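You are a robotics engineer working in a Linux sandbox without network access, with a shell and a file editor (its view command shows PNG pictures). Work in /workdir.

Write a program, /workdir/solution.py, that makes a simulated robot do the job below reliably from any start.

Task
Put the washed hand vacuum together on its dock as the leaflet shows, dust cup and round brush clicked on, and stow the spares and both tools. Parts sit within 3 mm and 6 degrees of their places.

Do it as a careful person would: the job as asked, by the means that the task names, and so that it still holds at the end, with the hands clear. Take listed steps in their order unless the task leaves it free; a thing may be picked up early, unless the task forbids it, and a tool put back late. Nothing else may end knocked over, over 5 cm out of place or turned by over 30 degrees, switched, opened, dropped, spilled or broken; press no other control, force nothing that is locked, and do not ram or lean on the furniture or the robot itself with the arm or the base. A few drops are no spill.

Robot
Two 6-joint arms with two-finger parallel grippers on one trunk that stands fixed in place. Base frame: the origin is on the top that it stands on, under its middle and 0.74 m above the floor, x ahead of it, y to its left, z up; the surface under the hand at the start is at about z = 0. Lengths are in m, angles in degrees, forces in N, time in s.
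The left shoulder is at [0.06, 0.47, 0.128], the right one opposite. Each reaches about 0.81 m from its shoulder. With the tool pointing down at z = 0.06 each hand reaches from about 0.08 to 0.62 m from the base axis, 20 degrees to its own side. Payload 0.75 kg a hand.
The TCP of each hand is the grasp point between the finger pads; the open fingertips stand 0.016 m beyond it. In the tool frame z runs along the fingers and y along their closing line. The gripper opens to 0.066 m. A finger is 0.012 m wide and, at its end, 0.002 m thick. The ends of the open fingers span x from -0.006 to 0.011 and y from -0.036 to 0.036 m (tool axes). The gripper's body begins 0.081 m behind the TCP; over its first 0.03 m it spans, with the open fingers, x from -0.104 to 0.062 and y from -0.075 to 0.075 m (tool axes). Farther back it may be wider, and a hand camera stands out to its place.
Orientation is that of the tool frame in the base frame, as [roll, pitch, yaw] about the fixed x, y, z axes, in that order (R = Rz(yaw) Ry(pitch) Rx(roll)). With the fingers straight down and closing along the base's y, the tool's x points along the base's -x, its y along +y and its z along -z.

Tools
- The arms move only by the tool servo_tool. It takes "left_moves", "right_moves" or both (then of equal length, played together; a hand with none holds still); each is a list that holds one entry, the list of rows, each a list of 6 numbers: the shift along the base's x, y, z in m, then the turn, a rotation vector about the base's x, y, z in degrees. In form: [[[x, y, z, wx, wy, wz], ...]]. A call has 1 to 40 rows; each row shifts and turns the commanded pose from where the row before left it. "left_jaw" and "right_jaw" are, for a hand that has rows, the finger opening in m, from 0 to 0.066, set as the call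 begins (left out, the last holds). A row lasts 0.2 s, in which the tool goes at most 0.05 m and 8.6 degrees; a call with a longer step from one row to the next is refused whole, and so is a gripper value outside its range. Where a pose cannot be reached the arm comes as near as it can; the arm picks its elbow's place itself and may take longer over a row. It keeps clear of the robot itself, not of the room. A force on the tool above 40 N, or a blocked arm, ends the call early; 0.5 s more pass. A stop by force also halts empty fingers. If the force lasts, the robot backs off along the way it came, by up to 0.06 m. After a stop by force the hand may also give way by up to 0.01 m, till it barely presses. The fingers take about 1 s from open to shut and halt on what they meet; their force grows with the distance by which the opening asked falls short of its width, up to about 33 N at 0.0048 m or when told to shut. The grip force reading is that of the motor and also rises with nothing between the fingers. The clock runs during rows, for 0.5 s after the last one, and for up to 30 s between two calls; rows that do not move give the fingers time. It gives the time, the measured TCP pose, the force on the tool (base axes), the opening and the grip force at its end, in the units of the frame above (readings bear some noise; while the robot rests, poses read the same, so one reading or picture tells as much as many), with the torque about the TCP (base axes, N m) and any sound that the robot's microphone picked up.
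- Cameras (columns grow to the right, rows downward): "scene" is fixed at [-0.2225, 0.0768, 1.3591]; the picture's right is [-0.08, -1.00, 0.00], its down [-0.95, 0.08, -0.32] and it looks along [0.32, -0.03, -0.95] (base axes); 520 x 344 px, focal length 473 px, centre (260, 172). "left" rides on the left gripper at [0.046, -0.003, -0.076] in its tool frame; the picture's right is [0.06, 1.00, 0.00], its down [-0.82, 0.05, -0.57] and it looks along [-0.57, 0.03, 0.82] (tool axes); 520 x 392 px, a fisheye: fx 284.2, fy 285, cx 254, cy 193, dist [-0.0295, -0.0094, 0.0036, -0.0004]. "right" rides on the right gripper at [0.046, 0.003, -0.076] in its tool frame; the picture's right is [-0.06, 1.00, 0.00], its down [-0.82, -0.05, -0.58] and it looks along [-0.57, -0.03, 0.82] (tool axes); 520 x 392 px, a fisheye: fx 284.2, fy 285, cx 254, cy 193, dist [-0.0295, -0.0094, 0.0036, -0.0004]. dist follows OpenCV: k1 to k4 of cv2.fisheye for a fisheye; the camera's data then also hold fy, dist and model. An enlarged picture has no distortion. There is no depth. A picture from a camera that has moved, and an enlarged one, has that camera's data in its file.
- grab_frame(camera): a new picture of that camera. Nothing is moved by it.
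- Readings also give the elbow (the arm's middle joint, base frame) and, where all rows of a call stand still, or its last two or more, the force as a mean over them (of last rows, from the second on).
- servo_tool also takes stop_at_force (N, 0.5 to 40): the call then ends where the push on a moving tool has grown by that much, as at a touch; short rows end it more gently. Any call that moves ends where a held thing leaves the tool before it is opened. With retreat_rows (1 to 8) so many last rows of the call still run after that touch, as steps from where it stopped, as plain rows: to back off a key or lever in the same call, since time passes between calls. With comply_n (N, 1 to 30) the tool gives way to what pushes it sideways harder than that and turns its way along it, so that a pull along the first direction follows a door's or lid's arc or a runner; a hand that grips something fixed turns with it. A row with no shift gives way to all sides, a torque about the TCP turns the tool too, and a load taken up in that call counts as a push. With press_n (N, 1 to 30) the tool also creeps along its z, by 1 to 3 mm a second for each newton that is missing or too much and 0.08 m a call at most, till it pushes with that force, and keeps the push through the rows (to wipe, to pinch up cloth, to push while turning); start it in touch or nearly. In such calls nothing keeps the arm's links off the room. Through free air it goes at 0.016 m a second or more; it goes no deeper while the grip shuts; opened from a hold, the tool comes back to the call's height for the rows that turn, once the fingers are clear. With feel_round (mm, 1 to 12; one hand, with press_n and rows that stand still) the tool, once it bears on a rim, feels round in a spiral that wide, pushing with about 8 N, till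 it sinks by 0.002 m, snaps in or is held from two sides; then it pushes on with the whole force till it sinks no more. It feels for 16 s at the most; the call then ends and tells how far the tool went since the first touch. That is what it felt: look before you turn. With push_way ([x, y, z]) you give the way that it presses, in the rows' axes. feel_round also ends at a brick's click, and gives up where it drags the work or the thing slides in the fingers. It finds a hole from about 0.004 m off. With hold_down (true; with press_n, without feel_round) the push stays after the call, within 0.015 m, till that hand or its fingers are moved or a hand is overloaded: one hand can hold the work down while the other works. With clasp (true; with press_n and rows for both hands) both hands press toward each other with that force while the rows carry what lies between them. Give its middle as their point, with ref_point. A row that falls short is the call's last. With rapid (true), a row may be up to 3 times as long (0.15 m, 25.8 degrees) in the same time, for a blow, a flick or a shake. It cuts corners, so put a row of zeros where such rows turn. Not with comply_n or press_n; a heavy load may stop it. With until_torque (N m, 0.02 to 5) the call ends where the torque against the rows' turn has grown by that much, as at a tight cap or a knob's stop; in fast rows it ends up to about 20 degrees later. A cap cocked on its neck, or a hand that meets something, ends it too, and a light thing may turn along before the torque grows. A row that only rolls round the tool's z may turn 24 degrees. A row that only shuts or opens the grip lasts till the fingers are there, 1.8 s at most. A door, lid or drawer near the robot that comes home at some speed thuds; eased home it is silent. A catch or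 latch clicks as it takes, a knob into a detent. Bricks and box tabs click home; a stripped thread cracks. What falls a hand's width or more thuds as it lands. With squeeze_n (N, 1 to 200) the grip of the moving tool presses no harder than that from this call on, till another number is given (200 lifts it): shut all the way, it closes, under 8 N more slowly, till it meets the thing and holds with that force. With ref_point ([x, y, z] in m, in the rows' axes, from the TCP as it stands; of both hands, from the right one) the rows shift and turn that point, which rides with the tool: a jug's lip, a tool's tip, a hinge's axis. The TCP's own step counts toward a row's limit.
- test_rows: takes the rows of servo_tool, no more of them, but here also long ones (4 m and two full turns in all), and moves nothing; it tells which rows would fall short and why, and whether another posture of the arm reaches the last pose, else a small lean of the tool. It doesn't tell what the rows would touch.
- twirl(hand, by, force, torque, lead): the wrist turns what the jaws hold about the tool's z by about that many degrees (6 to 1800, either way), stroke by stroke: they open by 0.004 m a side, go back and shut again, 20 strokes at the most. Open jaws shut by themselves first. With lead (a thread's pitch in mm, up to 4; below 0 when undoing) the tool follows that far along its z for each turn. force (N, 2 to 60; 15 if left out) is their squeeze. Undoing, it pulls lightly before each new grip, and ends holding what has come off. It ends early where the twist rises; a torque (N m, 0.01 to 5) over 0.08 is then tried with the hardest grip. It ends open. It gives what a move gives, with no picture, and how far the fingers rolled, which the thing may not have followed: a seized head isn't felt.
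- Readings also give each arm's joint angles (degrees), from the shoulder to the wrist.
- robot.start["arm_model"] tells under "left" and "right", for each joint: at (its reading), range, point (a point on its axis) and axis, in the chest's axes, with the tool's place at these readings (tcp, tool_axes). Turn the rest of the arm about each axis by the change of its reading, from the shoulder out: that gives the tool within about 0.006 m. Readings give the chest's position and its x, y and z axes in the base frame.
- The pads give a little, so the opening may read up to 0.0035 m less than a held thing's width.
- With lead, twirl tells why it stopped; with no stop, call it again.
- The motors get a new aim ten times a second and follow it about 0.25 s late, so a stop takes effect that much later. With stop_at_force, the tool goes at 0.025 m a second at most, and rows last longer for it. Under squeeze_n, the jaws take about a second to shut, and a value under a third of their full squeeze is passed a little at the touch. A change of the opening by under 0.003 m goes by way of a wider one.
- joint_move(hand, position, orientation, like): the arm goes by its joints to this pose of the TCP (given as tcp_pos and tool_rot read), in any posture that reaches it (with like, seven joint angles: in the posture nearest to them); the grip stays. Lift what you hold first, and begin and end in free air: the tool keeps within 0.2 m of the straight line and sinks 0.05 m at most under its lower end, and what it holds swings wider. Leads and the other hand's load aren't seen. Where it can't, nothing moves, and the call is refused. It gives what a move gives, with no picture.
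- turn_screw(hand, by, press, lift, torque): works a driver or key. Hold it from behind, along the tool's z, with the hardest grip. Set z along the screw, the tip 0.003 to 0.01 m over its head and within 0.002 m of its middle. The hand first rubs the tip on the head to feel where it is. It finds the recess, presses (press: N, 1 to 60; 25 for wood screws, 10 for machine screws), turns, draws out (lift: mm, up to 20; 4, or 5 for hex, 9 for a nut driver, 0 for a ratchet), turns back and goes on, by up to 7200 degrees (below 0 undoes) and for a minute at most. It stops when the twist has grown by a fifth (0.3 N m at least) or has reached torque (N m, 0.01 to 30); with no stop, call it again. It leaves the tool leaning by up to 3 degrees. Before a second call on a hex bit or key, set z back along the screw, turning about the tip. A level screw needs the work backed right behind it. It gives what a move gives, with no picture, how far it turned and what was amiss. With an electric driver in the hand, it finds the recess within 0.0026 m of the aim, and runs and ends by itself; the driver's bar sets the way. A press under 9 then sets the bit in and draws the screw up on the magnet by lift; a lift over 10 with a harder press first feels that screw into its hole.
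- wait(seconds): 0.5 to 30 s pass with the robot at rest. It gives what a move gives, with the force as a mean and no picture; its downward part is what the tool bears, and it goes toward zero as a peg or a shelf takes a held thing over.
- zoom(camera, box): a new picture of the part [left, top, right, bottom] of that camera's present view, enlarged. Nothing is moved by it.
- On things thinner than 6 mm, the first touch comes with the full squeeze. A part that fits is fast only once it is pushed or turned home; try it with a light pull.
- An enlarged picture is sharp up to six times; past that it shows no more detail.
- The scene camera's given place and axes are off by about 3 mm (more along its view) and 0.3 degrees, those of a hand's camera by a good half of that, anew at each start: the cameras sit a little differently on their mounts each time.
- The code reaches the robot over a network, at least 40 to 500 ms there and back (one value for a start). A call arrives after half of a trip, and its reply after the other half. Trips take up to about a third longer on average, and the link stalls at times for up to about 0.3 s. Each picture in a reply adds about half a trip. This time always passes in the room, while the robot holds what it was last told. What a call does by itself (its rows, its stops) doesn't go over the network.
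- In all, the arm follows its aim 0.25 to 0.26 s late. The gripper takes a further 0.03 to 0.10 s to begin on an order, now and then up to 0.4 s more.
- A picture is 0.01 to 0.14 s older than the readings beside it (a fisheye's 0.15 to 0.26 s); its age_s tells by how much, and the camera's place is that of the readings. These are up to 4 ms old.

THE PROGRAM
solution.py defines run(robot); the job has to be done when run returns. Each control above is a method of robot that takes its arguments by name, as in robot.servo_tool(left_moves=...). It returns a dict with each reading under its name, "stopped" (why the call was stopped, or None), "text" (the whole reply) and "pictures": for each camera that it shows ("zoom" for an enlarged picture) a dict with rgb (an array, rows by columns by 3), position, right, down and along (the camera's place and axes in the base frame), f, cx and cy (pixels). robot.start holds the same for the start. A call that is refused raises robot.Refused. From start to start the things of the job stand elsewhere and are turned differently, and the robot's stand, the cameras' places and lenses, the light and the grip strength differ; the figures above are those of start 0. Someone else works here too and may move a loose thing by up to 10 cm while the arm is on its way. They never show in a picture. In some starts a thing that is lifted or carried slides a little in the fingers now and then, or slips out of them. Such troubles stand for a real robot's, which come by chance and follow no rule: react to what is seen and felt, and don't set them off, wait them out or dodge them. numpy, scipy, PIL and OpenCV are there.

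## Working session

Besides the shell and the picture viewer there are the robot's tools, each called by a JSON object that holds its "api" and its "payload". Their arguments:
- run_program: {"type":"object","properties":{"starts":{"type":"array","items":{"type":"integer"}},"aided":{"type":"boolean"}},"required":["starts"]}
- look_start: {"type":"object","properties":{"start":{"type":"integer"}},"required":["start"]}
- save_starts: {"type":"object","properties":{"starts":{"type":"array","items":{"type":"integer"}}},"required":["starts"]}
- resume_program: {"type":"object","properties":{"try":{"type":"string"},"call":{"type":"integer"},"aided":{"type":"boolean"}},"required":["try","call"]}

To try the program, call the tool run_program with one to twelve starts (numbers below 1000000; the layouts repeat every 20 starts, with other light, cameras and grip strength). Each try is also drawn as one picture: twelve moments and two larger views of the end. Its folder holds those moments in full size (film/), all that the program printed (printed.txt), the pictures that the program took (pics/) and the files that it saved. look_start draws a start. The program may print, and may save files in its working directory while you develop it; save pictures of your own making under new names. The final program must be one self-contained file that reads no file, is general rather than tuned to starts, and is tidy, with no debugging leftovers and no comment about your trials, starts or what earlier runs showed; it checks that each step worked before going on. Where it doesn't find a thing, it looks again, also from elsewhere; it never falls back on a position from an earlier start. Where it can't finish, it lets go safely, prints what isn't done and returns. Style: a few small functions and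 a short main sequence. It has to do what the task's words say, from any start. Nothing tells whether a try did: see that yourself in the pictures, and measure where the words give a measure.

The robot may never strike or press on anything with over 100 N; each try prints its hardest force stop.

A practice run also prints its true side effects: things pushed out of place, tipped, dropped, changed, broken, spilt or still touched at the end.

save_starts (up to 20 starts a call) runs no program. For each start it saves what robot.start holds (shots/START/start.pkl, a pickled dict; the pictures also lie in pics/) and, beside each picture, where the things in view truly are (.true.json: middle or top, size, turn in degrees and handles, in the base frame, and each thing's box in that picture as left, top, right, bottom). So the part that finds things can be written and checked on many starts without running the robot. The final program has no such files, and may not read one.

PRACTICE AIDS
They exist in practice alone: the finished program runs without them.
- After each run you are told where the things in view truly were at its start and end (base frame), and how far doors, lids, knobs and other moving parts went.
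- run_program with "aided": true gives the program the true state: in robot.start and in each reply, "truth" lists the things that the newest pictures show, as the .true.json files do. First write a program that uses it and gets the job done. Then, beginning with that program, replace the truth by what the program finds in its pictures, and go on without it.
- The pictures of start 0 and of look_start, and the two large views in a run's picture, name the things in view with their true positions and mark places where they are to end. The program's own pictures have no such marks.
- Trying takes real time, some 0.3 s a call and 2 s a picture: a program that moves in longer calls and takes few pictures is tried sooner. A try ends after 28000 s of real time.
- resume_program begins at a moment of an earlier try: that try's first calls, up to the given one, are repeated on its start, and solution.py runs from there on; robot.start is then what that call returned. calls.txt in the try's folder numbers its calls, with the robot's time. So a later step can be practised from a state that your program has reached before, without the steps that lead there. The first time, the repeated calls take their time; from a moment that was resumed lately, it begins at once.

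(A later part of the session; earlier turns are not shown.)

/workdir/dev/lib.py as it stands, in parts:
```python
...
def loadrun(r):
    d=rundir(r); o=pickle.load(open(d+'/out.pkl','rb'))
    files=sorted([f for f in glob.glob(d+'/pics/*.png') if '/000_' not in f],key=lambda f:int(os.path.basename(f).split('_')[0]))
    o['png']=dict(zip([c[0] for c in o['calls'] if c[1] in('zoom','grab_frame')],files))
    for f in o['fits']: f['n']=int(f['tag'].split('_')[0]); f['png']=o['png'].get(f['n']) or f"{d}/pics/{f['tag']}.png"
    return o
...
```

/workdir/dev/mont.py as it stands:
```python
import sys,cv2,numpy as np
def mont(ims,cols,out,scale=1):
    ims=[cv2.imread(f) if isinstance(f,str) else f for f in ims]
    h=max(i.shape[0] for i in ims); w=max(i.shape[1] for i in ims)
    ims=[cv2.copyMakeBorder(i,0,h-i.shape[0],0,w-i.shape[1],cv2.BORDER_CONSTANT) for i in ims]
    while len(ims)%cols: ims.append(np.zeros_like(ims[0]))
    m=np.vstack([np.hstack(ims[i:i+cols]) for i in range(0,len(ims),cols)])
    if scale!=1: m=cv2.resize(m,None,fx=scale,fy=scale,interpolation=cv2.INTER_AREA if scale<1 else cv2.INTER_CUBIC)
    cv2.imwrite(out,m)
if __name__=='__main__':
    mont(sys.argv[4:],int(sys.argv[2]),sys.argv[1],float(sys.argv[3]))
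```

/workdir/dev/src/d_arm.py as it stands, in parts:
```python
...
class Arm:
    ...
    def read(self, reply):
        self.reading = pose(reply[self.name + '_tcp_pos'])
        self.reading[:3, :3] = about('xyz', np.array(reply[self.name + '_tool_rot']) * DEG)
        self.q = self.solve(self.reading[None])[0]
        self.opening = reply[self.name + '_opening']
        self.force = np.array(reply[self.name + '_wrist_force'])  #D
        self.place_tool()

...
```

```bash
cd /workdir/dev; cat src/e_plan.py
```

```text
# ---------------------------------------------------------------- the table and ways across it

MAST = np.array([(0, 0, 20, 58), (0, 0, 70, 52), *[(-0.34 * (z - 90), 0, z, 32) for z in range(110, 530, 25)],
                 *[(-133, 0, z, 62) for z in range(560, 770, 40)]]) * MM
LEAFLET = Shape(Solid([(0, 210, 158, 0.5), (3, 210, 158, 0.5, 'white')], spacing=8))
LEAFLET_LEAN = pose([0, -10 * MM, 132 * MM], [57 * DEG, 0, 0])


class Thing:
    def __init__(self, kind, T):
        self.kind, self.T, self.seated = kind, T, False
        self.shape = LEAFLET if kind == 'leaflet' else SHAPES[kind]


class World:
    def __init__(self, robot):
        self.robot = robot
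        self.things, self.arms = [], []
        self.arms += [Arm(robot, name, self.arms) for name in ('left', 'right')]

    def one(self, kind):
        return next((thing for thing in self.things if thing.kind == kind), None)

    def on_dock(self):
        """The dock, and all that sits on it."""
        return [self.one('dock')] + [thing for thing in self.things if thing.seated]

    def under(self, goal):
        """The dock, and all that sits on it in line with a goal."""
        return [thing for thing in self.on_dock() if not thing.seated or norm((thing.T - goal)[:2, 3]) < 0.02]

    def placed(self, but=()):
        return [(thing.shape, thing.T) for thing in self.things if thing not in but]

    def gaps(self, balls, but=(), more=np.zeros((0, 4))):
        """How far balls stay from the things, the mast, the arms' feet and more balls, up to 0.05 m."""
        flat = balls.reshape(-1, 4)
        centres, gap = flat[:, :3], flat[:, 3] + 0.05
        for shape, T in self.placed(but):
            near = norm(centres - carry(T, UP * shape.height / 2)) < np.hypot(shape.radius, shape.height / 2) + gap
            gap[near] = np.minimum(gap[near], shape.gap(carry(inv(T), centres[near])))
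        others = np.vstack([MAST, [(*arm.shoulder[:2], -0.05, 0.12) for arm in self.arms], more])
        gap = np.minimum(gap, (cdist(centres, others[:, :3]) - others[:, 3]).min(axis=1))
        return (gap - flat[:, 3]).reshape(balls.shape[:-1])

    def room(self, arm, q, hand, but=()):
        """For rows of joint angles, how far each of the arm's balls stays from anything."""
        balls = arm.balls(q, hand)
        return np.minimum(self.gaps(balls, but, arm.other.body() + [0, 0, 0, 15 * MM]), balls[..., 2] - balls[..., 3])


def part_balls(shape):
    rows = shape.solids[0].rows
    heights = np.linspace(0.1, 0.9, 5) * shape.height
    reach = np.hypot(*(rows[:, 1:3] - rows[:, 3:]).T) + rows[:, 3]
    return np.c_[np.zeros((5, 2)), heights, np.interp(heights, rows[:, 0], reach) + 2 * MM]


def loaded_hand(arm):
    hand = gripper_balls(arm.opening)
    if arm.load is None:
        return hand
    load = part_balls(arm.load.shape)
    return np.vstack([hand, np.c_[carry(arm.grip, load[:, :3]), load[:, 3]]])


def joint_line(a, b):
    return np.linspace(a, b, int(abs(b - a).max() / (2.5 * DEG)) + 2)[1:]


def ways_out(arm, T):
    """Short joint paths that lead from a pose up and back into freer air."""
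    inward = unit((arm.shoulder - T[:3, 3]) * [1, 1, 0])
    shifts = [UP * 0.04, UP * 0.1, UP * 0.18, UP * 0.26, -0.06 * T[:3, 2], inward * 0.06 + UP * 0.04,
              inward * 0.1 + UP * 0.12, inward * 0.16 + UP * 0.22]
    here = arm.joints_for([T])
    ways = [np.vstack([here, arm.line(T, moved(T, shift))]) for shift in shifts]
    return [here] + [way for way in ways
                     if arm.leeway(way)[-1] > 0 and abs(np.diff(way, axis=0)).max() < 0.3]


def find_way(world, arm, goal):
    """A short joint path to a pose that keeps clear of everything."""
    hand = loaded_hand(arm)
    ends = np.vstack([arm.q, arm.joints_for([goal])])
    at_ends, room_at_ends = arm.balls(ends, hand), world.room(arm, ends, hand, [arm.load])

    def lack(path):
        away = norm(arm.balls(path, hand) - at_ends[:, None])
        wanted = (room_at_ends[:, None] - 3 * MM + 0.1 * away).min(axis=0).clip(None, 30 * MM)
        return (wanted - world.room(arm, path, hand, [arm.load])).max()

    def length(path):
        return norm(np.diff(arm.forward(path)[0][:, :3, 3], axis=0)).sum()

    outs, ins = ([way for way in ways_out(arm, T) if lack(way) < 4 * MM] for T in (arm.tool, goal))
    paths = [np.vstack([a, joint_line(a[-1], b[-1]), b[::-1]]) for a in outs for b in ins]
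    tried = []
    for path in sorted(paths, key=length):
        tried.append((lack(path), len(tried), path))
        if tried[-1][0] <= 0:
            break
    least, _, path = min(tried)
    log('way', len(tried), len(paths), least / MM, length(path))  #D
    if least > 15 * MM:
        raise Trouble('there is no clear way')
    return path


def travel(world, arm, goal):
    """Go to a pose in free air, which is also where the arm backs off to if its work there fails."""
    path, arm.refuge = find_way(world, arm, goal), None
    arm.follow(path, 35 * MM)
    arm.refuge = goal


def park(world, arm, swing=20):
    """Take an arm out to its side, turned outward by swing degrees."""
    turn = pose(arm.shoulder * [1, 1, 0], UP * swing * DEG * np.sign(arm.shoulder[1]))
    goal = turn @ pose([0.25, 0, 0.25], [0, np.pi, 0])
    if norm(step_between(arm.tool, goal)[:3]) > 0.04:
        travel(world, arm, goal)


def viewpoint(world, arm, points, but=(), distance=0.2, slope=25):
    """A tool pose from which the hand's camera has a free view of points."""
    middle = points.mean(axis=0)
    ahead = np.arctan2(*(middle - arm.shoulder)[1::-1])
    options = list(product(range(-60, 61, 15), (-10, 0, 12, 25), (0, 0.04, 0.09), (-12, 0, 15)))
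    poses = []
    for swing, steeper, farther, off in options:
        down = (slope + steeper) * DEG
        turn = pose(middle, UP * (ahead + swing * DEG))
        eye = (distance + farther) * np.array([-np.cos(down), 0, np.sin(down)])
        poses.append(turn @ pose(eye, [0, down + (125 - off) * DEG, 0]) @ pose(-arm.lens.frame[:3, 3]))
    q = arm.joints_for(poses)
    room = world.room(arm, q, gripper_balls(OPEN)).min(axis=1)
    cost = norm(np.array(options) / [50, 20, 0.06, 25]) ** 2 + ((0.04 - room).clip(0) / 0.012) ** 2
    cost[(room < 15 * MM) | (arm.leeway(q) < 10 * DEG)] = np.inf
    best = (np.inf, None)
    for i in np.argsort(cost):
        if cost[i] < best[0]:
            seen = in_sight((poses[i] @ arm.lens.frame)[:3, 3], points, world.placed(but), arm.other.body())
            best = min(best, (cost[i] + 15 * (1 - seen.mean()), i))
    if best[1] is None:
        raise Trouble('there is no place to look from')
    log('viewpoint', options[best[1]], best[0], cost[best[1]])  #D
    return poses[best[1]]


# ---------------------------------------------------------------- grips

# For each part: (width, height of the pads, turn of the closing line or None for any, best tilt).
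GRIPS = {
    'motor': [(54, 112, None, 10)],
    'disc': [(25, 15.5, None, 0)],
    'filter': [(30, 45, None, 20)],
    'guard': [(39, 39, None, 20)],
    'cup': [(22, 97, None, 10)],
    'brush': [(43, 45, None, 30)],
    'battery': [(30, 50, 0, 25), (40, 50, 90, 25)],
    'crevice': [(11, 95, 0, 20), (25, 95, 90, 20)],
    'upholstery': [(20, 52, 90, 20), (56, 55, 0, 20)],
}
Hold = namedtuple('Hold', 'cost arm width pose')


def grip_pose(height, heading, tilt):
    """The tool's pose on a part: the pads on its axis, the fingers leaning toward the heading."""
    return pose(UP * height, UP * heading) @ pose(turn=[0, np.pi - tilt, 0]) @ pose(-PAD)


def backed_off(T, by=60 * MM):
    return moved(T, by * unit(UP - T[:3, 2]))


def pose_costs(world, arm, poses, opening, rise, but):
    """How awkward it is to work at each pose, to come down to it by rise and to back off from it."""
    stations = [S for T in poses for S in (T, moved(T, UP * rise / 2), moved(T, UP * rise), backed_off(T))]
    q = arm.joints_for(stations)
    leeway = arm.leeway(q).reshape(-1, 4).min(axis=1) / DEG
    leeway[np.ptp(q.reshape(-1, 4, 6), axis=1).max(axis=1) > 1] = 0
    usable = leeway > 8
    room = np.zeros(len(poses))
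    if usable.any():
        gaps = world.room(arm, q[np.repeat(usable, 4)], gripper_balls(min(opening, OPEN)), but)
        gaps[:, :24] += np.repeat([20, 18, 15, 11, 7, 3], 4) * MM
        room[usable] = gaps.reshape(usable.sum(), -1).min(axis=1) / MM
    twist = (abs(q[::4, 3]) + abs(q[::4, 5]) / 2) / DEG
    cost = ((25 - room).clip(0) / 8) ** 2 + ((35 - leeway).clip(0) / 14) ** 2 + (twist / 90) ** 2
    return np.where(usable & (room > 4), cost, np.inf)


def holds(world, part, T, rise=40 * MM, but=()):
    """For each arm, grip and tilt, the easiest hold on a part that has pose T."""
    found = []
    for arm, (width, height, turn, easy), tilt in product(world.arms, GRIPS[part.kind], range(0, 71, 10)):
        headings = range(0, 360, 15) if turn is None else (turn, turn + 180)
        poses = [grip_pose(height * MM, heading * DEG, tilt * DEG) for heading in headings]
        cost = pose_costs(world, arm, [T @ G for G in poses], (width + 18) * MM, rise, [part, *but])
        found.append(Hold(cost.min() + ((tilt - easy) / 28) ** 2, arm, width * MM, poses[cost.argmin()]))
    return found


def best_pair(takes, puts):
    """The cost of the easiest way from one pose of a part to another, and the hold at each."""
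    take, put = min(zip(takes, puts), key=lambda pair: pair[0].cost + pair[1].cost)
    return take.cost + put.cost, take, put


def free_spots(world, part, turns):
    """Poses in which a part can stand clear of the other things."""
    spots = np.array([(x, y, 0.03, part.shape.radius)
                      for x in np.arange(0.14, 0.5, 0.05) for y in np.arange(-0.3, 0.31, 0.06)])
    return [pose(spot[:3] * [1, 1, 0], UP * turn * DEG)
            for spot in spots[world.gaps(spots, [part]) > 35 * MM] for turn in turns]
```

```bash
cd /workdir/dev; cat src/g_skill.py src/h_main.py tests/aided.py src/z_dev.py build.py
```

```text
# ---------------------------------------------------------------- seeing from the hands

SEEN = 0.33
SLIP_DOUBT = np.diag(np.array([3 * MM, 0.8 * MM, 3 * MM, 2 * DEG, 5 * DEG, 2 * DEG]) ** 2)


def locate_things(world, view, things, doubt):
    """Fit things as one body; the fit gives the pose of the first."""
    anchor = things[0].T
    return locate(view, [(thing.shape, inv(anchor) @ thing.T) for thing in things], anchor, doubt,
                  world.placed(things))


def sight(world, arm, view, things, play=0.04):
    """Set an arm's error right by things in its view. Tells whether they were seen."""
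    known = things[0].T
    fit = locate_things(world, view, things, arm.doubt_at(known, play))
    log(' sight', arm.name, things[0].kind, fit.score, fit.count, dd(known, fit.T), sd(fit.spread))  #D
    if fit.score > SEEN:
        arm.correct(fit.T, known, fit.spread)
        view.frame = known @ inv(fit.T) @ view.frame
    return fit.score > SEEN


def blur(view, T, across, along):
    """The doubt that stays in any fit: so many mm across the line of sight and along it."""
    ray = np.r_[unit(T[:3, 3] - view.frame[:3, 3]), 0, 0, 0]
    return doubt_of(across, across, 0.5, 0.5) + np.outer(ray, ray) * (along * MM) ** 2


def check_grip(world, arm, view):
    """Find how the part lies in the fingers, and return the doubt about that."""
    part, axes = arm.load, np.kron(np.eye(2), arm.tool[:3, :3])
    doubt = doubt_moved(axes @ SLIP_DOUBT @ axes.T, part.T[:3, 3] - carry(arm.tool, PAD))
    fit = locate_things(world, view, [part], doubt)
    log(' grip', fit.score, fit.count, dd(part.T, fit.T), sd(fit.spread))  #D
    if fit.score < SEEN:
        return doubt
    part.T, arm.grip = fit.T, inv(arm.tool) @ fit.T
    return fit.spread + blur(view, part.T, 0.4, 1.5)


def watch(world, arm, part, guides, doubt):
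    """Fit a part in an enlarged picture that also shows the things it is to sit on."""
    top = guides[0].T[2, 3] + guides[0].shape.height - part.T[2, 3]
    view = arm.look(around(part.T, 0.04, top - 0.05, max(top + 0.03, min(part.shape.height, 0.065))))
    if not sight(world, arm, view, guides):
        raise Trouble(f'the {guides[0].kind} is not where it was')
    fit = locate_things(world, view, [part], doubt)
    log(' watch', fit.score, fit.count, dd(part.T, fit.T), sd(fit.spread), 'ray', unit(part.T[:3, 3] - view.frame[:3, 3]))  #D
    fit.spread = fit.spread + arm.doubt_at(part.T, 0) + blur(view, part.T, 0.15, 2)
    return fit


def measure(world, arm, guides):
    """Find the held part's pose over its seat with the cameras of both hands."""
    part, view = arm.load, arm.look()
    doubt = check_grip(world, arm, view)
    sight(world, arm, view, guides)
    doubt = doubt + arm.doubt_at(part.T, 0)
    fit = watch(world, arm.other, part, guides, doubt + doubt_of(2, 2, 1.5, 1.5))
    if fit.score > SEEN:
        gain = doubt @ inv(doubt + fit.spread)
        arm.correct(part.T, moved(part.T, gain @ step_between(part.T, fit.T)), doubt - gain @ doubt)


# ---------------------------------------------------------------- handling

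def take(world, part, hold, rise=40 * MM):
    """Pick a part up."""
    arm, T = hold.arm, part.T @ hold.pose
    arm.set_jaw(hold.width + 24 * MM)
    travel(world, arm, backed_off(T))
    for back, play in ((35 * MM, 1), (12 * MM, 0.2), (0, 0.04), (0, 0.04)):
        view = arm.look(None if back else around(part.T, part.shape.radius + 6 * MM, 0, part.shape.height))
        if not sight(world, arm, view, [part], play):
            raise Trouble(f'the {part.kind} is not where it was')
        arm.settle(backed_off(T, back), (2.5 * MM, 3 * MM) if back else (1.2 * MM, MM))
        log('at', dd(T, arm.tool), tru(part.kind))  #D
    arm.set_jaw(0)
    log('closed', arm.opening / MM, dd(T, arm.tool), arm.force)  #D
    if abs(arm.opening - hold.width + MM) > 4.5 * MM:
        arm.set_jaw(hold.width + 24 * MM)
        raise Trouble(f'the fingers missed the {part.kind}')
    arm.load_with(part)
    arm.go(moved(arm.tool, UP * rise), 8 * MM)
    check_grip(world, arm, arm.look())
    log('lifted', arm.opening / MM, dd(inv(hold.pose), arm.grip), tru(part.kind))  #D


def holding_at(arm, goal, height):
    """The tool's pose that puts the held part so high over a goal."""
    return moved(goal, UP * height) @ inv(arm.grip)


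def height_over(part, goal):
    return part.T[2, 3] - goal[2, 3]


def lower(arm, goal, end, lag=3.5 * MM):
    """Let the held part down to a height over the goal. Gives False where it meets something first."""
    asked = got = height_over(arm.load, goal)
    while asked > end:
        asked = max(end, min(asked - MM, got - lag - 0.5 * MM), asked - 4 * MM)
        stopped = arm.go(holding_at(arm, goal, asked), 2.5 * MM, free=False)['stopped']
        before, got = got, height_over(arm.load, goal)
        log('  down', asked / MM, dd(goal, arm.load.T), arm.force)  #D
        if stopped or 'snap' in arm.heard or got - asked > lag and before - got < 0.7 * MM:
            return False
    return True


def line_up(world, arm, goal, guides, rim):
    """Bring the held part's foot to the middle of its seat, just over the rim."""
    for height in (9, 7, 6):
        arm.settle(holding_at(arm, goal, rim + height * MM), (1.2 * MM, 2 * MM), 2, arm.grip[:3, 3])
        measure(world, arm, guides)
        miss = step_between(goal, arm.load.T)
        log('over', dd(goal, arm.load.T), tru(arm.load.kind))  #D
        if norm(miss[:2]) < 2 * MM and norm(miss[3:]) < 1.5 * DEG:
            break
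    for height in (5, 2.5):
        arm.settle(holding_at(arm, goal, rim + height * MM), (height * 0.2 * MM, 1.5 * MM), 4, arm.grip[:3, 3])
    log('lined', dd(goal, arm.load.T))  #D


def let_go(arm):
    """Ease the push, open the fingers and back off."""
    T = arm.tool
    arm.unload()
    arm.go(T, free=False)
    arm.set_jaw(arm.opening + 14 * MM)
    log('opened', dd(T, arm.tool))  #D
    arm.go(backed_off(T, 12 * MM), 5 * MM)
    arm.go(backed_off(T), 10 * MM)


def set_down(world, arm, spot):
    """Stand the held part on the table."""
    travel(world, arm, holding_at(arm, spot, 35 * MM))
    view = arm.look()
    check_grip(world, arm, view)
    sight(world, arm, view, world.on_dock(), 1)
    arm.settle(holding_at(arm, spot, 18 * MM), (2 * MM, 1.5 * MM))
    if lower(arm, spot, -25 * MM):
        raise Trouble('the table was not felt')
    arm.load.T = spot
    let_go(arm)


def seat(world, arm, step, goal):
    """Put the held part into its place, press it home if it clicks, and let go."""
    part, guides = arm.load, [world.one(kind) for kind in step.guides]
    rims = [(rim - step.home) * MM for rim in step.rims]
    travel(world, arm, holding_at(arm, goal, rims[0] + 30 * MM))
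    sight(world, arm, arm.look(), world.on_dock(), 1)
    gap = around(goal, part.shape.radius, rims[-1] + MM, rims[0] + 20 * MM)
    travel(world, arm.other, viewpoint(world, arm.other, gap, [part, *world.under(goal)]))
    if not sight(world, arm.other, arm.other.look(), world.on_dock(), 1):
        raise Trouble('the dock is not where it was')
    arm.settle(holding_at(arm, goal, rims[0] + 16 * MM), (3 * MM, 3 * MM), 2, arm.grip[:3, 3])
    measure(world, arm, guides)
    rim = rims[0]
    for _ in range(10):
        line_up(world, arm, goal, guides, rim)
        arm.heard = ''
        if rim > rims[-1] and lower(arm, goal, rims[-1] + 8 * MM):
            rim = rims[-1]
            continue
        lower(arm, goal, -8 * MM)
        if step.clicks and height_over(part, goal) < 5 * MM and 'snap' not in arm.heard:
            lower(arm, goal, -20 * MM, 14 * MM)
        measure(world, arm, guides)
        log('in?', dd(goal, part.T), arm.force, arm.heard, tru(part.kind))  #D
        if 'snap' in arm.heard if step.clicks else height_over(part, goal) < step.drop * MM:
            break
    else:
        raise Trouble(f'the {part.kind} does not go in')
    let_go(arm)
    part.T, part.seated = goal, True
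    fit = watch(world, arm.other, part, guides, doubt_of(2, 2, 2, 3))
    log('END', dd(goal, fit.T), tru(part.kind))  #D


# ---------------------------------------------------------------- the job

# The leaflet's steps. Lengths are in mm in the dock's frame: x along the dock, the height of the
# part's foot when home, the heights at which it meets a rim, and how far it may drop when let go.
Step = namedtuple('Step', 'kind guides x home rims clicks drop', defaults=(False, 3))
STEPS = [
    Step('motor', ['dock'], 0, 8, [32]),
    Step('disc', ['motor'], 0, 117, [141], drop=21.5),
    Step('filter', ['motor'], 0, 129, [141]),
    Step('guard', ['motor'], 0, 141, [184]),
    Step('cup', ['motor'], 0, 133, [193, 141], clicks=True),
    Step('brush', ['cup', 'motor'], 0, 218, [238], clicks=True),
    Step('battery', ['dock'], -66, 8, [32]),
    Step('filter', ['dock'], -122, 8, [32, 20]),
    Step('crevice', ['dock'], 64, 32, [52]),
    Step('upholstery', ['dock'], 116, 32, [52]),
]


def advance(world, step):
    """Do a step, or stand its part where that is easier. Tells whether the step is done."""
    goal = world.one('dock').T @ pose([step.x * MM, 0, step.home * MM])
    parts = [thing for thing in world.things if thing.kind == step.kind and not thing.seated]
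    puts = holds(world, parts[0], goal, (step.rims[0] - step.home + 30) * MM, world.under(goal)[1:])
    takes, part = min(((holds(world, part, part.T), part) for part in parts), key=lambda t: best_pair(t[0], puts)[0])
    cost, first, last = best_pair(takes, puts)
    log('=====', step.kind, cost, first.arm.name, first.width, 180 - lean_of(first.pose) / DEG)  #D
    stop = None
    if cost > 5:
        for spot in free_spots(world, part, [0] if part.shape.round else range(0, 180, 45)):
            there = holds(world, part, spot)
            leg = best_pair(takes, there)
            total = leg[0] + best_pair(there, puts)[0] + 2
            if total < cost:
                cost, stop, (_, first, last) = total, spot, leg
        log('staged', cost, first.arm.name, first.width, 180 - lean_of(first.pose) / DEG, None if stop is None else stop[:3, 3])  #D
    if cost == np.inf:
        raise Trouble(f'the {part.kind} is out of reach')
    take(world, part, first)
    if stop is None:
        seat(world, first.arm, step, goal @ last.pose @ inv(first.pose))
    else:
        set_down(world, first.arm, stop @ last.pose @ inv(first.pose))
    return stop is None
def survey(w):
    for arm in w.arms: park(w,arm)
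    w.robot.grab_frame(camera='scene'); keep('truth',_S.truth,[a.body() for a in w.arms])
    new=truth_things(_S.truth); dock=w.one('dock')
    for t,raw in zip(new,[t for t in _S.truth if t['name'] in NAMES]):
        old=min([o for o in w.things if o.kind==t.kind],key=lambda o:norm((o.T-t.T)[:3,3]))
        if norm((old.T-t.T)[:3,3])>4*MM or (raw['tilt']>3 and t.kind!='leaflet'): log('MOVED',t.kind,dd(old.T,t.T),raw['tilt'])
        if t.kind=='dock':
            for o in w.on_dock()[1:]: o.T=t.T@inv(old.T)@o.T
        if not old.seated: old.T=t.T; old.tilt=raw['tilt']
def run(robot):
    w=World(robot); w.things=truth_things(_S.truth)
    for arm in w.arms: park(w,arm)
    robot.grab_frame(camera='scene')
    w.things+=[t for t in truth_things(_S.truth) if min(norm((o.T-t.T)[:3,3]) for o in w.things)>0.01 and sum(o.kind==t.kind for o in w.things)<1+(t.kind=='filter')]
    done=[]
    for step in STEPS:
        ok=False
        if step.x==0 and False in done: done.append(False); continue
        for attempt in range(4):
            try:
                survey(w)
                if any(getattr(t,'tilt',0)>10 for t in w.things if t.kind==step.kind): break
                ok=advance(w,step)
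                if ok: break
            except Trouble as e:
                log('TROUBLE',e); print(step.kind,e)
                for arm in w.arms:
                    arm.look()
                    try:
                        if arm.refuge is not None: arm.go(arm.refuge,8*MM)
                        if arm.load:
                            survey(w); S=free_spots(w,arm.load,range(0,360,45)); c=pose_costs(w,arm,[holding_at(arm,s,0) for s in S],OPEN,0.04,[arm.load]); set_down(w,arm,S[c.argmin()])
                    except Trouble as e: log('TROUBLE2',e)
        done.append(ok)
    survey(w); print(done)
import sys,glob,re
src=''.join(open(f).read() for f in sorted(glob.glob('/workdir/dev/src/[a-y]_*.py')))
mode=sys.argv[1]
if mode=='final':
    src=''.join(l for l in src.splitlines(True) if not l.rstrip().endswith('#D'))
else:
    if mode!='dev': src+='\n'+open('/workdir/dev/tests/%s.py'%mode).read()
    src+=open('/workdir/dev/z_dev.py').read()
compile(src,'solution.py','exec')
open('/workdir/solution.py','w').write(src); print(len(src.splitlines()),'lines')cat: src/z_dev.py: No such file or directory
```

```bash
cd /workdir/dev; cat z_dev.py lib.py smoke.py show.py lg ed.py; ls /workdir /workdir/runs /workdir/shots/0 /workdir/shots/0/pics
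```

```text
import pickle as _pickle, time as _time, traceback as _tb
np.set_printoptions(precision=2, suppress=True, linewidth=200)
NAMES={'charging dock':'dock','motor unit':'motor','scent disc':'disc','pleated filter':'filter','mesh guard':'guard','spare battery':'battery','crevice tool':'crevice','upholstery tool':'upholstery','dust cup':'cup','round dusting brush':'brush','leaflet':'leaflet'}
class _S: n=0; t=0; truth=[]; lines=[]; fits=[]; calls=[]; kept=[]
def log(*a):
    s=' '.join('%.2f'%x if isinstance(x,float) else str(x) for x in a)
    with open('log.txt','a') as f: f.write('%d t%.0f %s\n'%(_S.n,_S.t,s))
def keep(*a): _S.kept.append((_S.n,)+a)
def tpose(t): return pose([t['centre'][0],t['centre'][1],t['foot_top_z'][0]],[0,0,t['yaw']*DEG])
def truth_things(tr):
    return [Thing(NAMES[t['name']],tpose(t)@(LEAFLET_LEAN if t['name']=='leaflet' else np.eye(4))) for t in tr if t['name'] in NAMES]
def tru(kind):
    return ' | '.join('%s xyz %s yaw %s tilt %s foot %s'%(kind,np.round(np.array(t['centre'])*1000).astype(int).tolist(),t['yaw'],t['tilt'],round(t['foot_top_z'][0]*1000)) for t in _S.truth if NAMES.get(t['name'])==kind)
class _Proxy:
    def __init__(s,r):
        s.r=r; s.start=r.start; s.Refused=r.Refused; _S.truth=r.start.get('truth') or []
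        for k,p in (r.start.get('pictures') or {}).items(): p['tag']='000_'+k
    def __getattr__(s,name):
        def f(**kw):
            _S.n+=1
            r=getattr(s.r,name)(**kw)
            _S.t=r.get('t',_S.t) or _S.t
            if r.get('truth'): _S.truth=r['truth']
            for k,p in (r.get('pictures') or {}).items(): p['tag']='%03d_%s'%(_S.n,k)
            _S.calls.append((_S.n,name,kw,{k:v for k,v in r.items() if k!='pictures'}))
            if r.get('stopped'): log('STOPPED',r['stopped'])
            for k in r:
                if 'sound' in k or 'heard' in k: log('SOUND',k,r[k])
            return r
        return f
_vinit=View.__init__
def _vi(s,p,*a,**k): _vinit(s,p,*a,**k); s.tag=p.get('tag')
View.__init__=_vi
def _names(L):
    N={id(v):k for k,v in [*SHAPES.items(),*[(k,v) for k,v in globals().items() if isinstance(v,Shape)]]}
    return [(N.get(id(a)),b) for a,b in L]
_locate=locate
def locate(view,things,guess,doubt,others=(),**k):
    fit=_locate(view,things,guess,doubt,others,**k)
    _S.fits.append(dict(tag=view.tag,frame=view.frame.copy(),things=_names(things),guess=guess,doubt=doubt,others=_names(others),blockers=_names(view.blockers),balls=getattr(view,'balls',None),T=fit.T,score=fit.score,spread=fit.spread,count=fit.count,truth=_S.truth,k=k))
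    return fit
_run=run
def run(robot):
    t0=_time.time()
    try: _run(_Proxy(robot))
    except Exception:
        log(_tb.format_exc()); print(_tb.format_exc()[-600:])
    finally:
        _pickle.dump(dict(fits=_S.fits,calls=_S.calls,kept=_S.kept),open('out.pkl','wb'))
        print('calls',_S.n,'sim',round(_S.t),'real',round(_time.time()-t0),'cpu',round(_time.process_time()))
def dd(A,B): return step_between(A,B)/[MM,MM,MM,DEG,DEG,DEG]
def sd(C): return np.sqrt(abs(C.diagonal()))/[MM,MM,MM,DEG,DEG,DEG]
import sys,glob; sys.path.insert(0,'/workdir/dev')
from util import *
for _f in sorted(glob.glob('/workdir/dev/src/[a-y]_*.py')):
    exec(compile(open(_f).read(),_f,'exec'),globals())
NAMES={'charging dock':'dock','motor unit':'motor','scent disc':'disc','pleated filter':'filter','mesh guard':'guard','spare battery':'battery','crevice tool':'crevice','upholstery tool':'upholstery','dust cup':'cup','round dusting brush':'brush','leaflet':'leaflet'}
def tpose(t): return pose([t['centre'][0],t['centre'][1],t['foot_top_z'][0]],[0,0,t['yaw']*DEG])
def draw(view,things,T,others=(),k=2,im=None,col=(0,255,0),crop=None):
    if im is None: im=cv2.resize((255*(view.rgb[...,::-1]/255)**0.75).astype(np.uint8),None,fx=k,fy=k,interpolation=cv2.INTER_CUBIC)
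    P,D=edges_in_view(view,things,T,others); u=view.project(P)
    u=u[sample(view.free,u)>0.99] if len(u) else u
    for x,y in (u+0.5)*k-0.5:
        cv2.circle(im,(int(round(x)),int(round(y))),0 if k<2 else 1,col,-1)
    if crop and len(u):
        c=((u.max(0)+u.min(0))/2*k).astype(int); im=cv2.getRectSubPix(im,crop,(float(c[0]),float(c[1])))
    return im
def log(*a): pass
class Fake:
    def __init__(s,st): s.start=pickle.load(open(f'/workdir/shots/{st}/start.pkl','rb'))
def truth_things(tr):
    out=[]
    for t in tr:
        k=NAMES[t['name']]; out.append(Thing(k,tpose(t)@(LEAFLET_LEAN if k=='leaflet' else np.eye(4))))
    return out
def all_truth(st):
    seen={}
    for c in('scene','left','right'):
        for t in json.load(open(f'/workdir/shots/{st}/pics/000_{c}.true.json'))['things']: seen[t['name'],tuple(t['centre'])]=t
    return list(seen.values())
def shp(n): return SHAPES[n] if n in SHAPES else globals()[n]
def unn(L): return [(shp(n),T) for n,T in L]
def rundir(r):
    g=sorted(glob.glob(f'/workdir/runs/{r}' if 'start' in r else '/workdir/runs/%03d_start%s'%(int(r.split(':')[0]),r.split(':')[1]))); return g[-1]
def loadrun(r):
    d=rundir(r); o=pickle.load(open(d+'/out.pkl','rb'))
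    files=sorted([f for f in glob.glob(d+'/pics/*.png') if '/000_' not in f],key=lambda f:int(os.path.basename(f).split('_')[0]))
    o['png']=dict(zip([c[0] for c in o['calls'] if c[1] in('zoom','grab_frame')],files))
    for f in o['fits']: f['n']=int(f['tag'].split('_')[0]); f['png']=o['png'].get(f['n']) or f"{d}/pics/{f['tag']}.png"
    return o
def fview(f):
    v=View(loadpic(f['png'])); v.frame=f['frame']; v.blockers=unn(f['blockers'])
    if f.get('balls') is not None: v.balls=f['balls']
    return v
def dd(A,B): return step_between(A,B)/[MM,MM,MM,DEG,DEG,DEG]
def sd(C): return np.sqrt(abs(C.diagonal()))/[MM,MM,MM,DEG,DEG,DEG]
def tru(k): return ''
"""Kinematic stand-in: runs /workdir/solution.py (dev build) with locate stubbed."""
import sys,os,pickle,json,numpy as np
os.makedirs('/tmp/smoke',exist_ok=True); os.chdir('/tmp/smoke')
import lib
class R:
    class Refused(Exception): pass
    def __init__(s,st,G):
        s.G=G; s.start=pickle.load(open(f'/workdir/shots/{st}/start.pkl','rb')); s.start['truth']=lib.all_truth(st); s.s={k:v for k,v in s.start.items() if k!='pictures'}
        s.w=lib.World(s); s.C={a.name:a.forward(a.aim[None])[0][0] for a in s.w.arms}; s.R0={a.name:a.reading.copy() for a in s.w.arms}; s.R=dict(s.R0)
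    def servo_tool(s,**k):
        import inspect; F={f.function:f.frame.f_locals for f in inspect.stack(0)}
        heard='snap' if 'lower' in F and 'seat' in F and F['seat']['step'].clicks and F['lower']['asked']<-0.003 else None
        for a in s.w.arms:
            for row in k.get(a.name+'_moves',[[]])[0]:
                assert lib.norm(np.array(row[:3]))<=0.05 and lib.norm(np.array(row[3:]))<=8.6
                s.C[a.name]=lib.moved(s.C[a.name],np.array(row)*[1,1,1,*[lib.DEG]*3]); s.s['t']+=0.2
            if 'lower' in F and F['lower']['asked']<-0.0045: continue
            q=a.solve(s.C[a.name][None])[0]; T=s.R[a.name]=a.forward((q+lib.give(q)[0])[None])[0][0]
            s.s[a.name+'_tcp_pos']=list(T[:3,3]); s.s[a.name+'_tool_rot']=list(lib.Rotation.from_matrix(T[:3,:3]).as_euler('xyz',degrees=True))
            if a.name+'_jaw' in k: s.s[a.name+'_opening']=k[a.name+'_jaw'] or F['take']['hold'].width
        return dict(s.s,stopped=None,heard=heard)
    def wait(s,seconds): return dict(s.s,stopped=None)
    def grab_frame(s,camera):
        p=dict(s.start['pictures'][camera])
        if camera!='scene':
            M=s.R[camera]@lib.inv(s.R0[camera]); p['position']=lib.carry(M,np.array(p['position']))
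            for k in('right','down','along'): p[k]=M[:3,:3]@p[k]
        return dict(pictures={camera:p},stopped=None)
    def zoom(s,camera,box): return dict(pictures={'zoom':s.grab_frame(camera)['pictures'][camera]},stopped=None)
for st in sys.argv[1:]:
    if os.path.exists('log.txt'): os.remove('log.txt')
    G={}; exec(compile(open('/workdir/solution.py').read(),'/workdir/solution.py','exec'),G)
    G['_locate']=lambda view,things,guess,doubt,others=(),**k: G['Fit'](guess,0.7,doubt/10,100)
    G['run'](R(int(st),G))
from lib import *
# show.py run cols scale call call ...
o=loadrun(sys.argv[1]); ims=[]
for n in sys.argv[4:]:
    im=None
    for i,f in enumerate([f for f in o['fits'] if int(f['tag'][:f['tag'].index('_')])==int(n)]):
        im=draw(fview(f),unn(f['things']),f['T'],unn(f['others']),im=im,col=[(0,255,0),(255,0,255),(0,255,255),(255,255,0)][i%4])
        cv2.putText(im,'%s %s %.2f'%(n,f['things'][0][0],f['score']),(200,30+30*i),0,1,(0,0,255),2)
    if im is None:
        im=cv2.resize(cv2.imread(o['png'][int(n)]),None,fx=2,fy=2); cv2.putText(im,n,(200,30),0,1,(0,0,255),2)
    ims.append(im)
mont(ims,int(sys.argv[2]),'/tmp/m.png',float(sys.argv[3]))
#!/bin/bash
# lg RUN:START from to [pattern]
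r=${1%:*}; s=${1#*:}; f=/workdir/runs/$(printf %03d $r)_start$s/log.txt
awk -v a=${2:-0} -v b=${3:-99999} '$1+0>=a && $1+0<=b' $f | grep -E "${4:-.}" | grep -vE "${5:-follow| way }" | sed -E 's/  +/ /g; s/\[ /[/g; s/ \]/]/g; s/ t[0-9]+ / /; s/([0-9]\.[0-9])[0-9]([] ])/\1\2/3g' | sed -E '/sight|grip|watch/ s/\] \[[^]]*\]/]/' | cut -c1-170
def sub(f,*pairs):
    f='/workdir/dev/'+f; s=open(f).read()
    for a,b in zip(pairs[::2],pairs[1::2]):
        assert s.count(a)==1,(s.count(a),a); s=s.replace(a,b)
    open(f,'w').write(s)
def between(f,a,b,new):
    f='/workdir/dev/'+f; s=open(f).read(); i=s.index(a); j=s.index(b,i) if b else len(s)
    open(f,'w').write(s[:i]+new+s[j:])
/workdir:
dev
pics
runs
shots
solution.py
start0

/workdir/runs:
002_start7
003_start7
004_start4
004_start6
004_start9
005_start29
006_start19
006_start7
007_start6
008_start6
009_start2
009_start7
010_start2
010_start7
011_start2
011_start7
012_start0
012_start11
012_start14
012_start7
013_start0
013_start11
013_start14
013_start7
014_start14
014_start2
014_start7
015_start0
015_start1
015_start10
015_start11
015_start3
015_start4
015_start5
015_start6
015_start8
015_start9

/workdir/shots/0:
pics
start.pkl

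/workdir/shots/0/pics:
000_left.json
000_left.png
000_left.true.json
000_right.json
000_right.png
000_right.true.json
000_scene.json
000_scene.png
000_scene.true.json
```

View /workdir/start0/pics/000_scene.png

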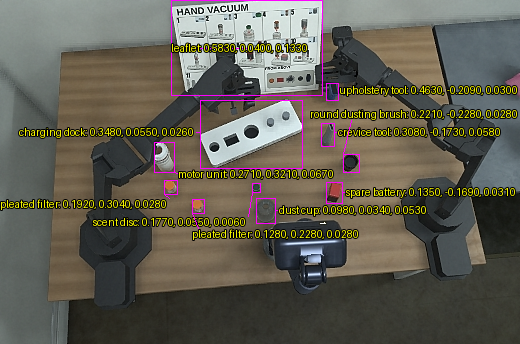

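```bash
cd /workdir/dev; cat util.py; cat > /tmp/a.py <<'E'
import sys; sys.path.insert(0,'/workdir/dev')
from lib import *
ims=[cv2.imread(f'/workdir/shots/{s}/pics/000_scene.png') for s in range(20)]
mont(ims,4,'/tmp/m.png',0.9)
ims=[]
for r in('13:7','13:0','13:11','13:14'):
    o=loadrun(r)
    L=[c[0] for c in o['calls'] if c[1]=='zoom' and c[2]['camera']=='scene']
    print(r,len(L))
    ims+=[cv2.imread(o['png'][n])[:,88:432] for n in L[:12]]
mont(ims,12,'/tmp/m2.png',0.48)
print(open(o['png'][L[0]][:-3]+'json').read())
E
python3 /tmp/a.py
```

```text
import json,pickle,numpy as np,cv2,glob,os,sys
sys.path.insert(0,'/workdir/dev')
from mont import mont
np.set_printoptions(precision=4,suppress=True,linewidth=200)
def loadpic(png):
    c=json.load(open(png[:-4]+'.json')); c={k:(np.array(v) if isinstance(v,list) else v) for k,v in c.items()}
    c['rgb']=cv2.imread(png)[...,::-1].copy(); return c
def proj(c,P):
    d=(np.asarray(P)-c['position'])@np.array([c['right'],c['down'],c['along']]).T
    if c.get('model')=='fisheye':
        r=np.hypot(d[...,0],d[...,1])+1e-12; th=np.arctan2(r,d[...,2]); k=c['dist']
        s=th*(1+k[0]*th**2+k[1]*th**4+k[2]*th**6+k[3]*th**8)/r
    else: s=1/d[...,2]
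    return np.stack([c['cx']+c['f']*d[...,0]*s,c['cy']+c.get('fy',c['f'])*d[...,1]*s],-1)
def rect(c,o,ex,ey,xr,yr,res=0.00025,grid=0.01):
    xs=np.arange(xr[0],xr[1],res); ys=np.arange(yr[1],yr[0],-res)
    P=np.array(o)+xs[None,:,None]*np.array(ex)+ys[:,None,None]*np.array(ey)
    u=proj(c,P).astype(np.float32)
    im=cv2.remap(c['rgb'][...,::-1].copy(),u[...,0],u[...,1],cv2.INTER_CUBIC)
    im=(255*(im/255)**0.7).astype(np.uint8)
    for x in np.arange(np.ceil(xr[0]/grid),xr[1]/grid)*grid:
        for y in np.arange(np.ceil(yr[0]/grid),yr[1]/grid)*grid:
            p=(int(round((x-xr[0])/res)),int(round((yr[1]-y)/res)))
            cv2.circle(im,p,1,(0,255,255) if abs(x)>1e-6 and abs(y)>1e-6 else (0,0,255),-1)
    for x in np.arange(np.ceil(xr[0]/grid),xr[1]/grid)*grid: cv2.putText(im,f'{x*1000:.0f}',(int((x-xr[0])/res)-8,10),0,0.33,(255,255,0))
    for y in np.arange(np.ceil(yr[0]/grid),yr[1]/grid)*grid: cv2.putText(im,f'{y*1000:.0f}',(0,int((yr[1]-y)/res)+3),0,0.33,(255,255,0))
    return im
13:7 11
13:0 11
13:11 11
13:14 11
{"position": [0.0117, 0.0587, 1.1108], "right": [-0.1081, -0.9941, 0.0], "down": [-0.9723, 0.1058, -0.2086], "along": [0.2074, -0.0226, -0.978], "f": 1078.4, "cx": 226.2, "cy": 247.6, "age_s": 0.048}
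```

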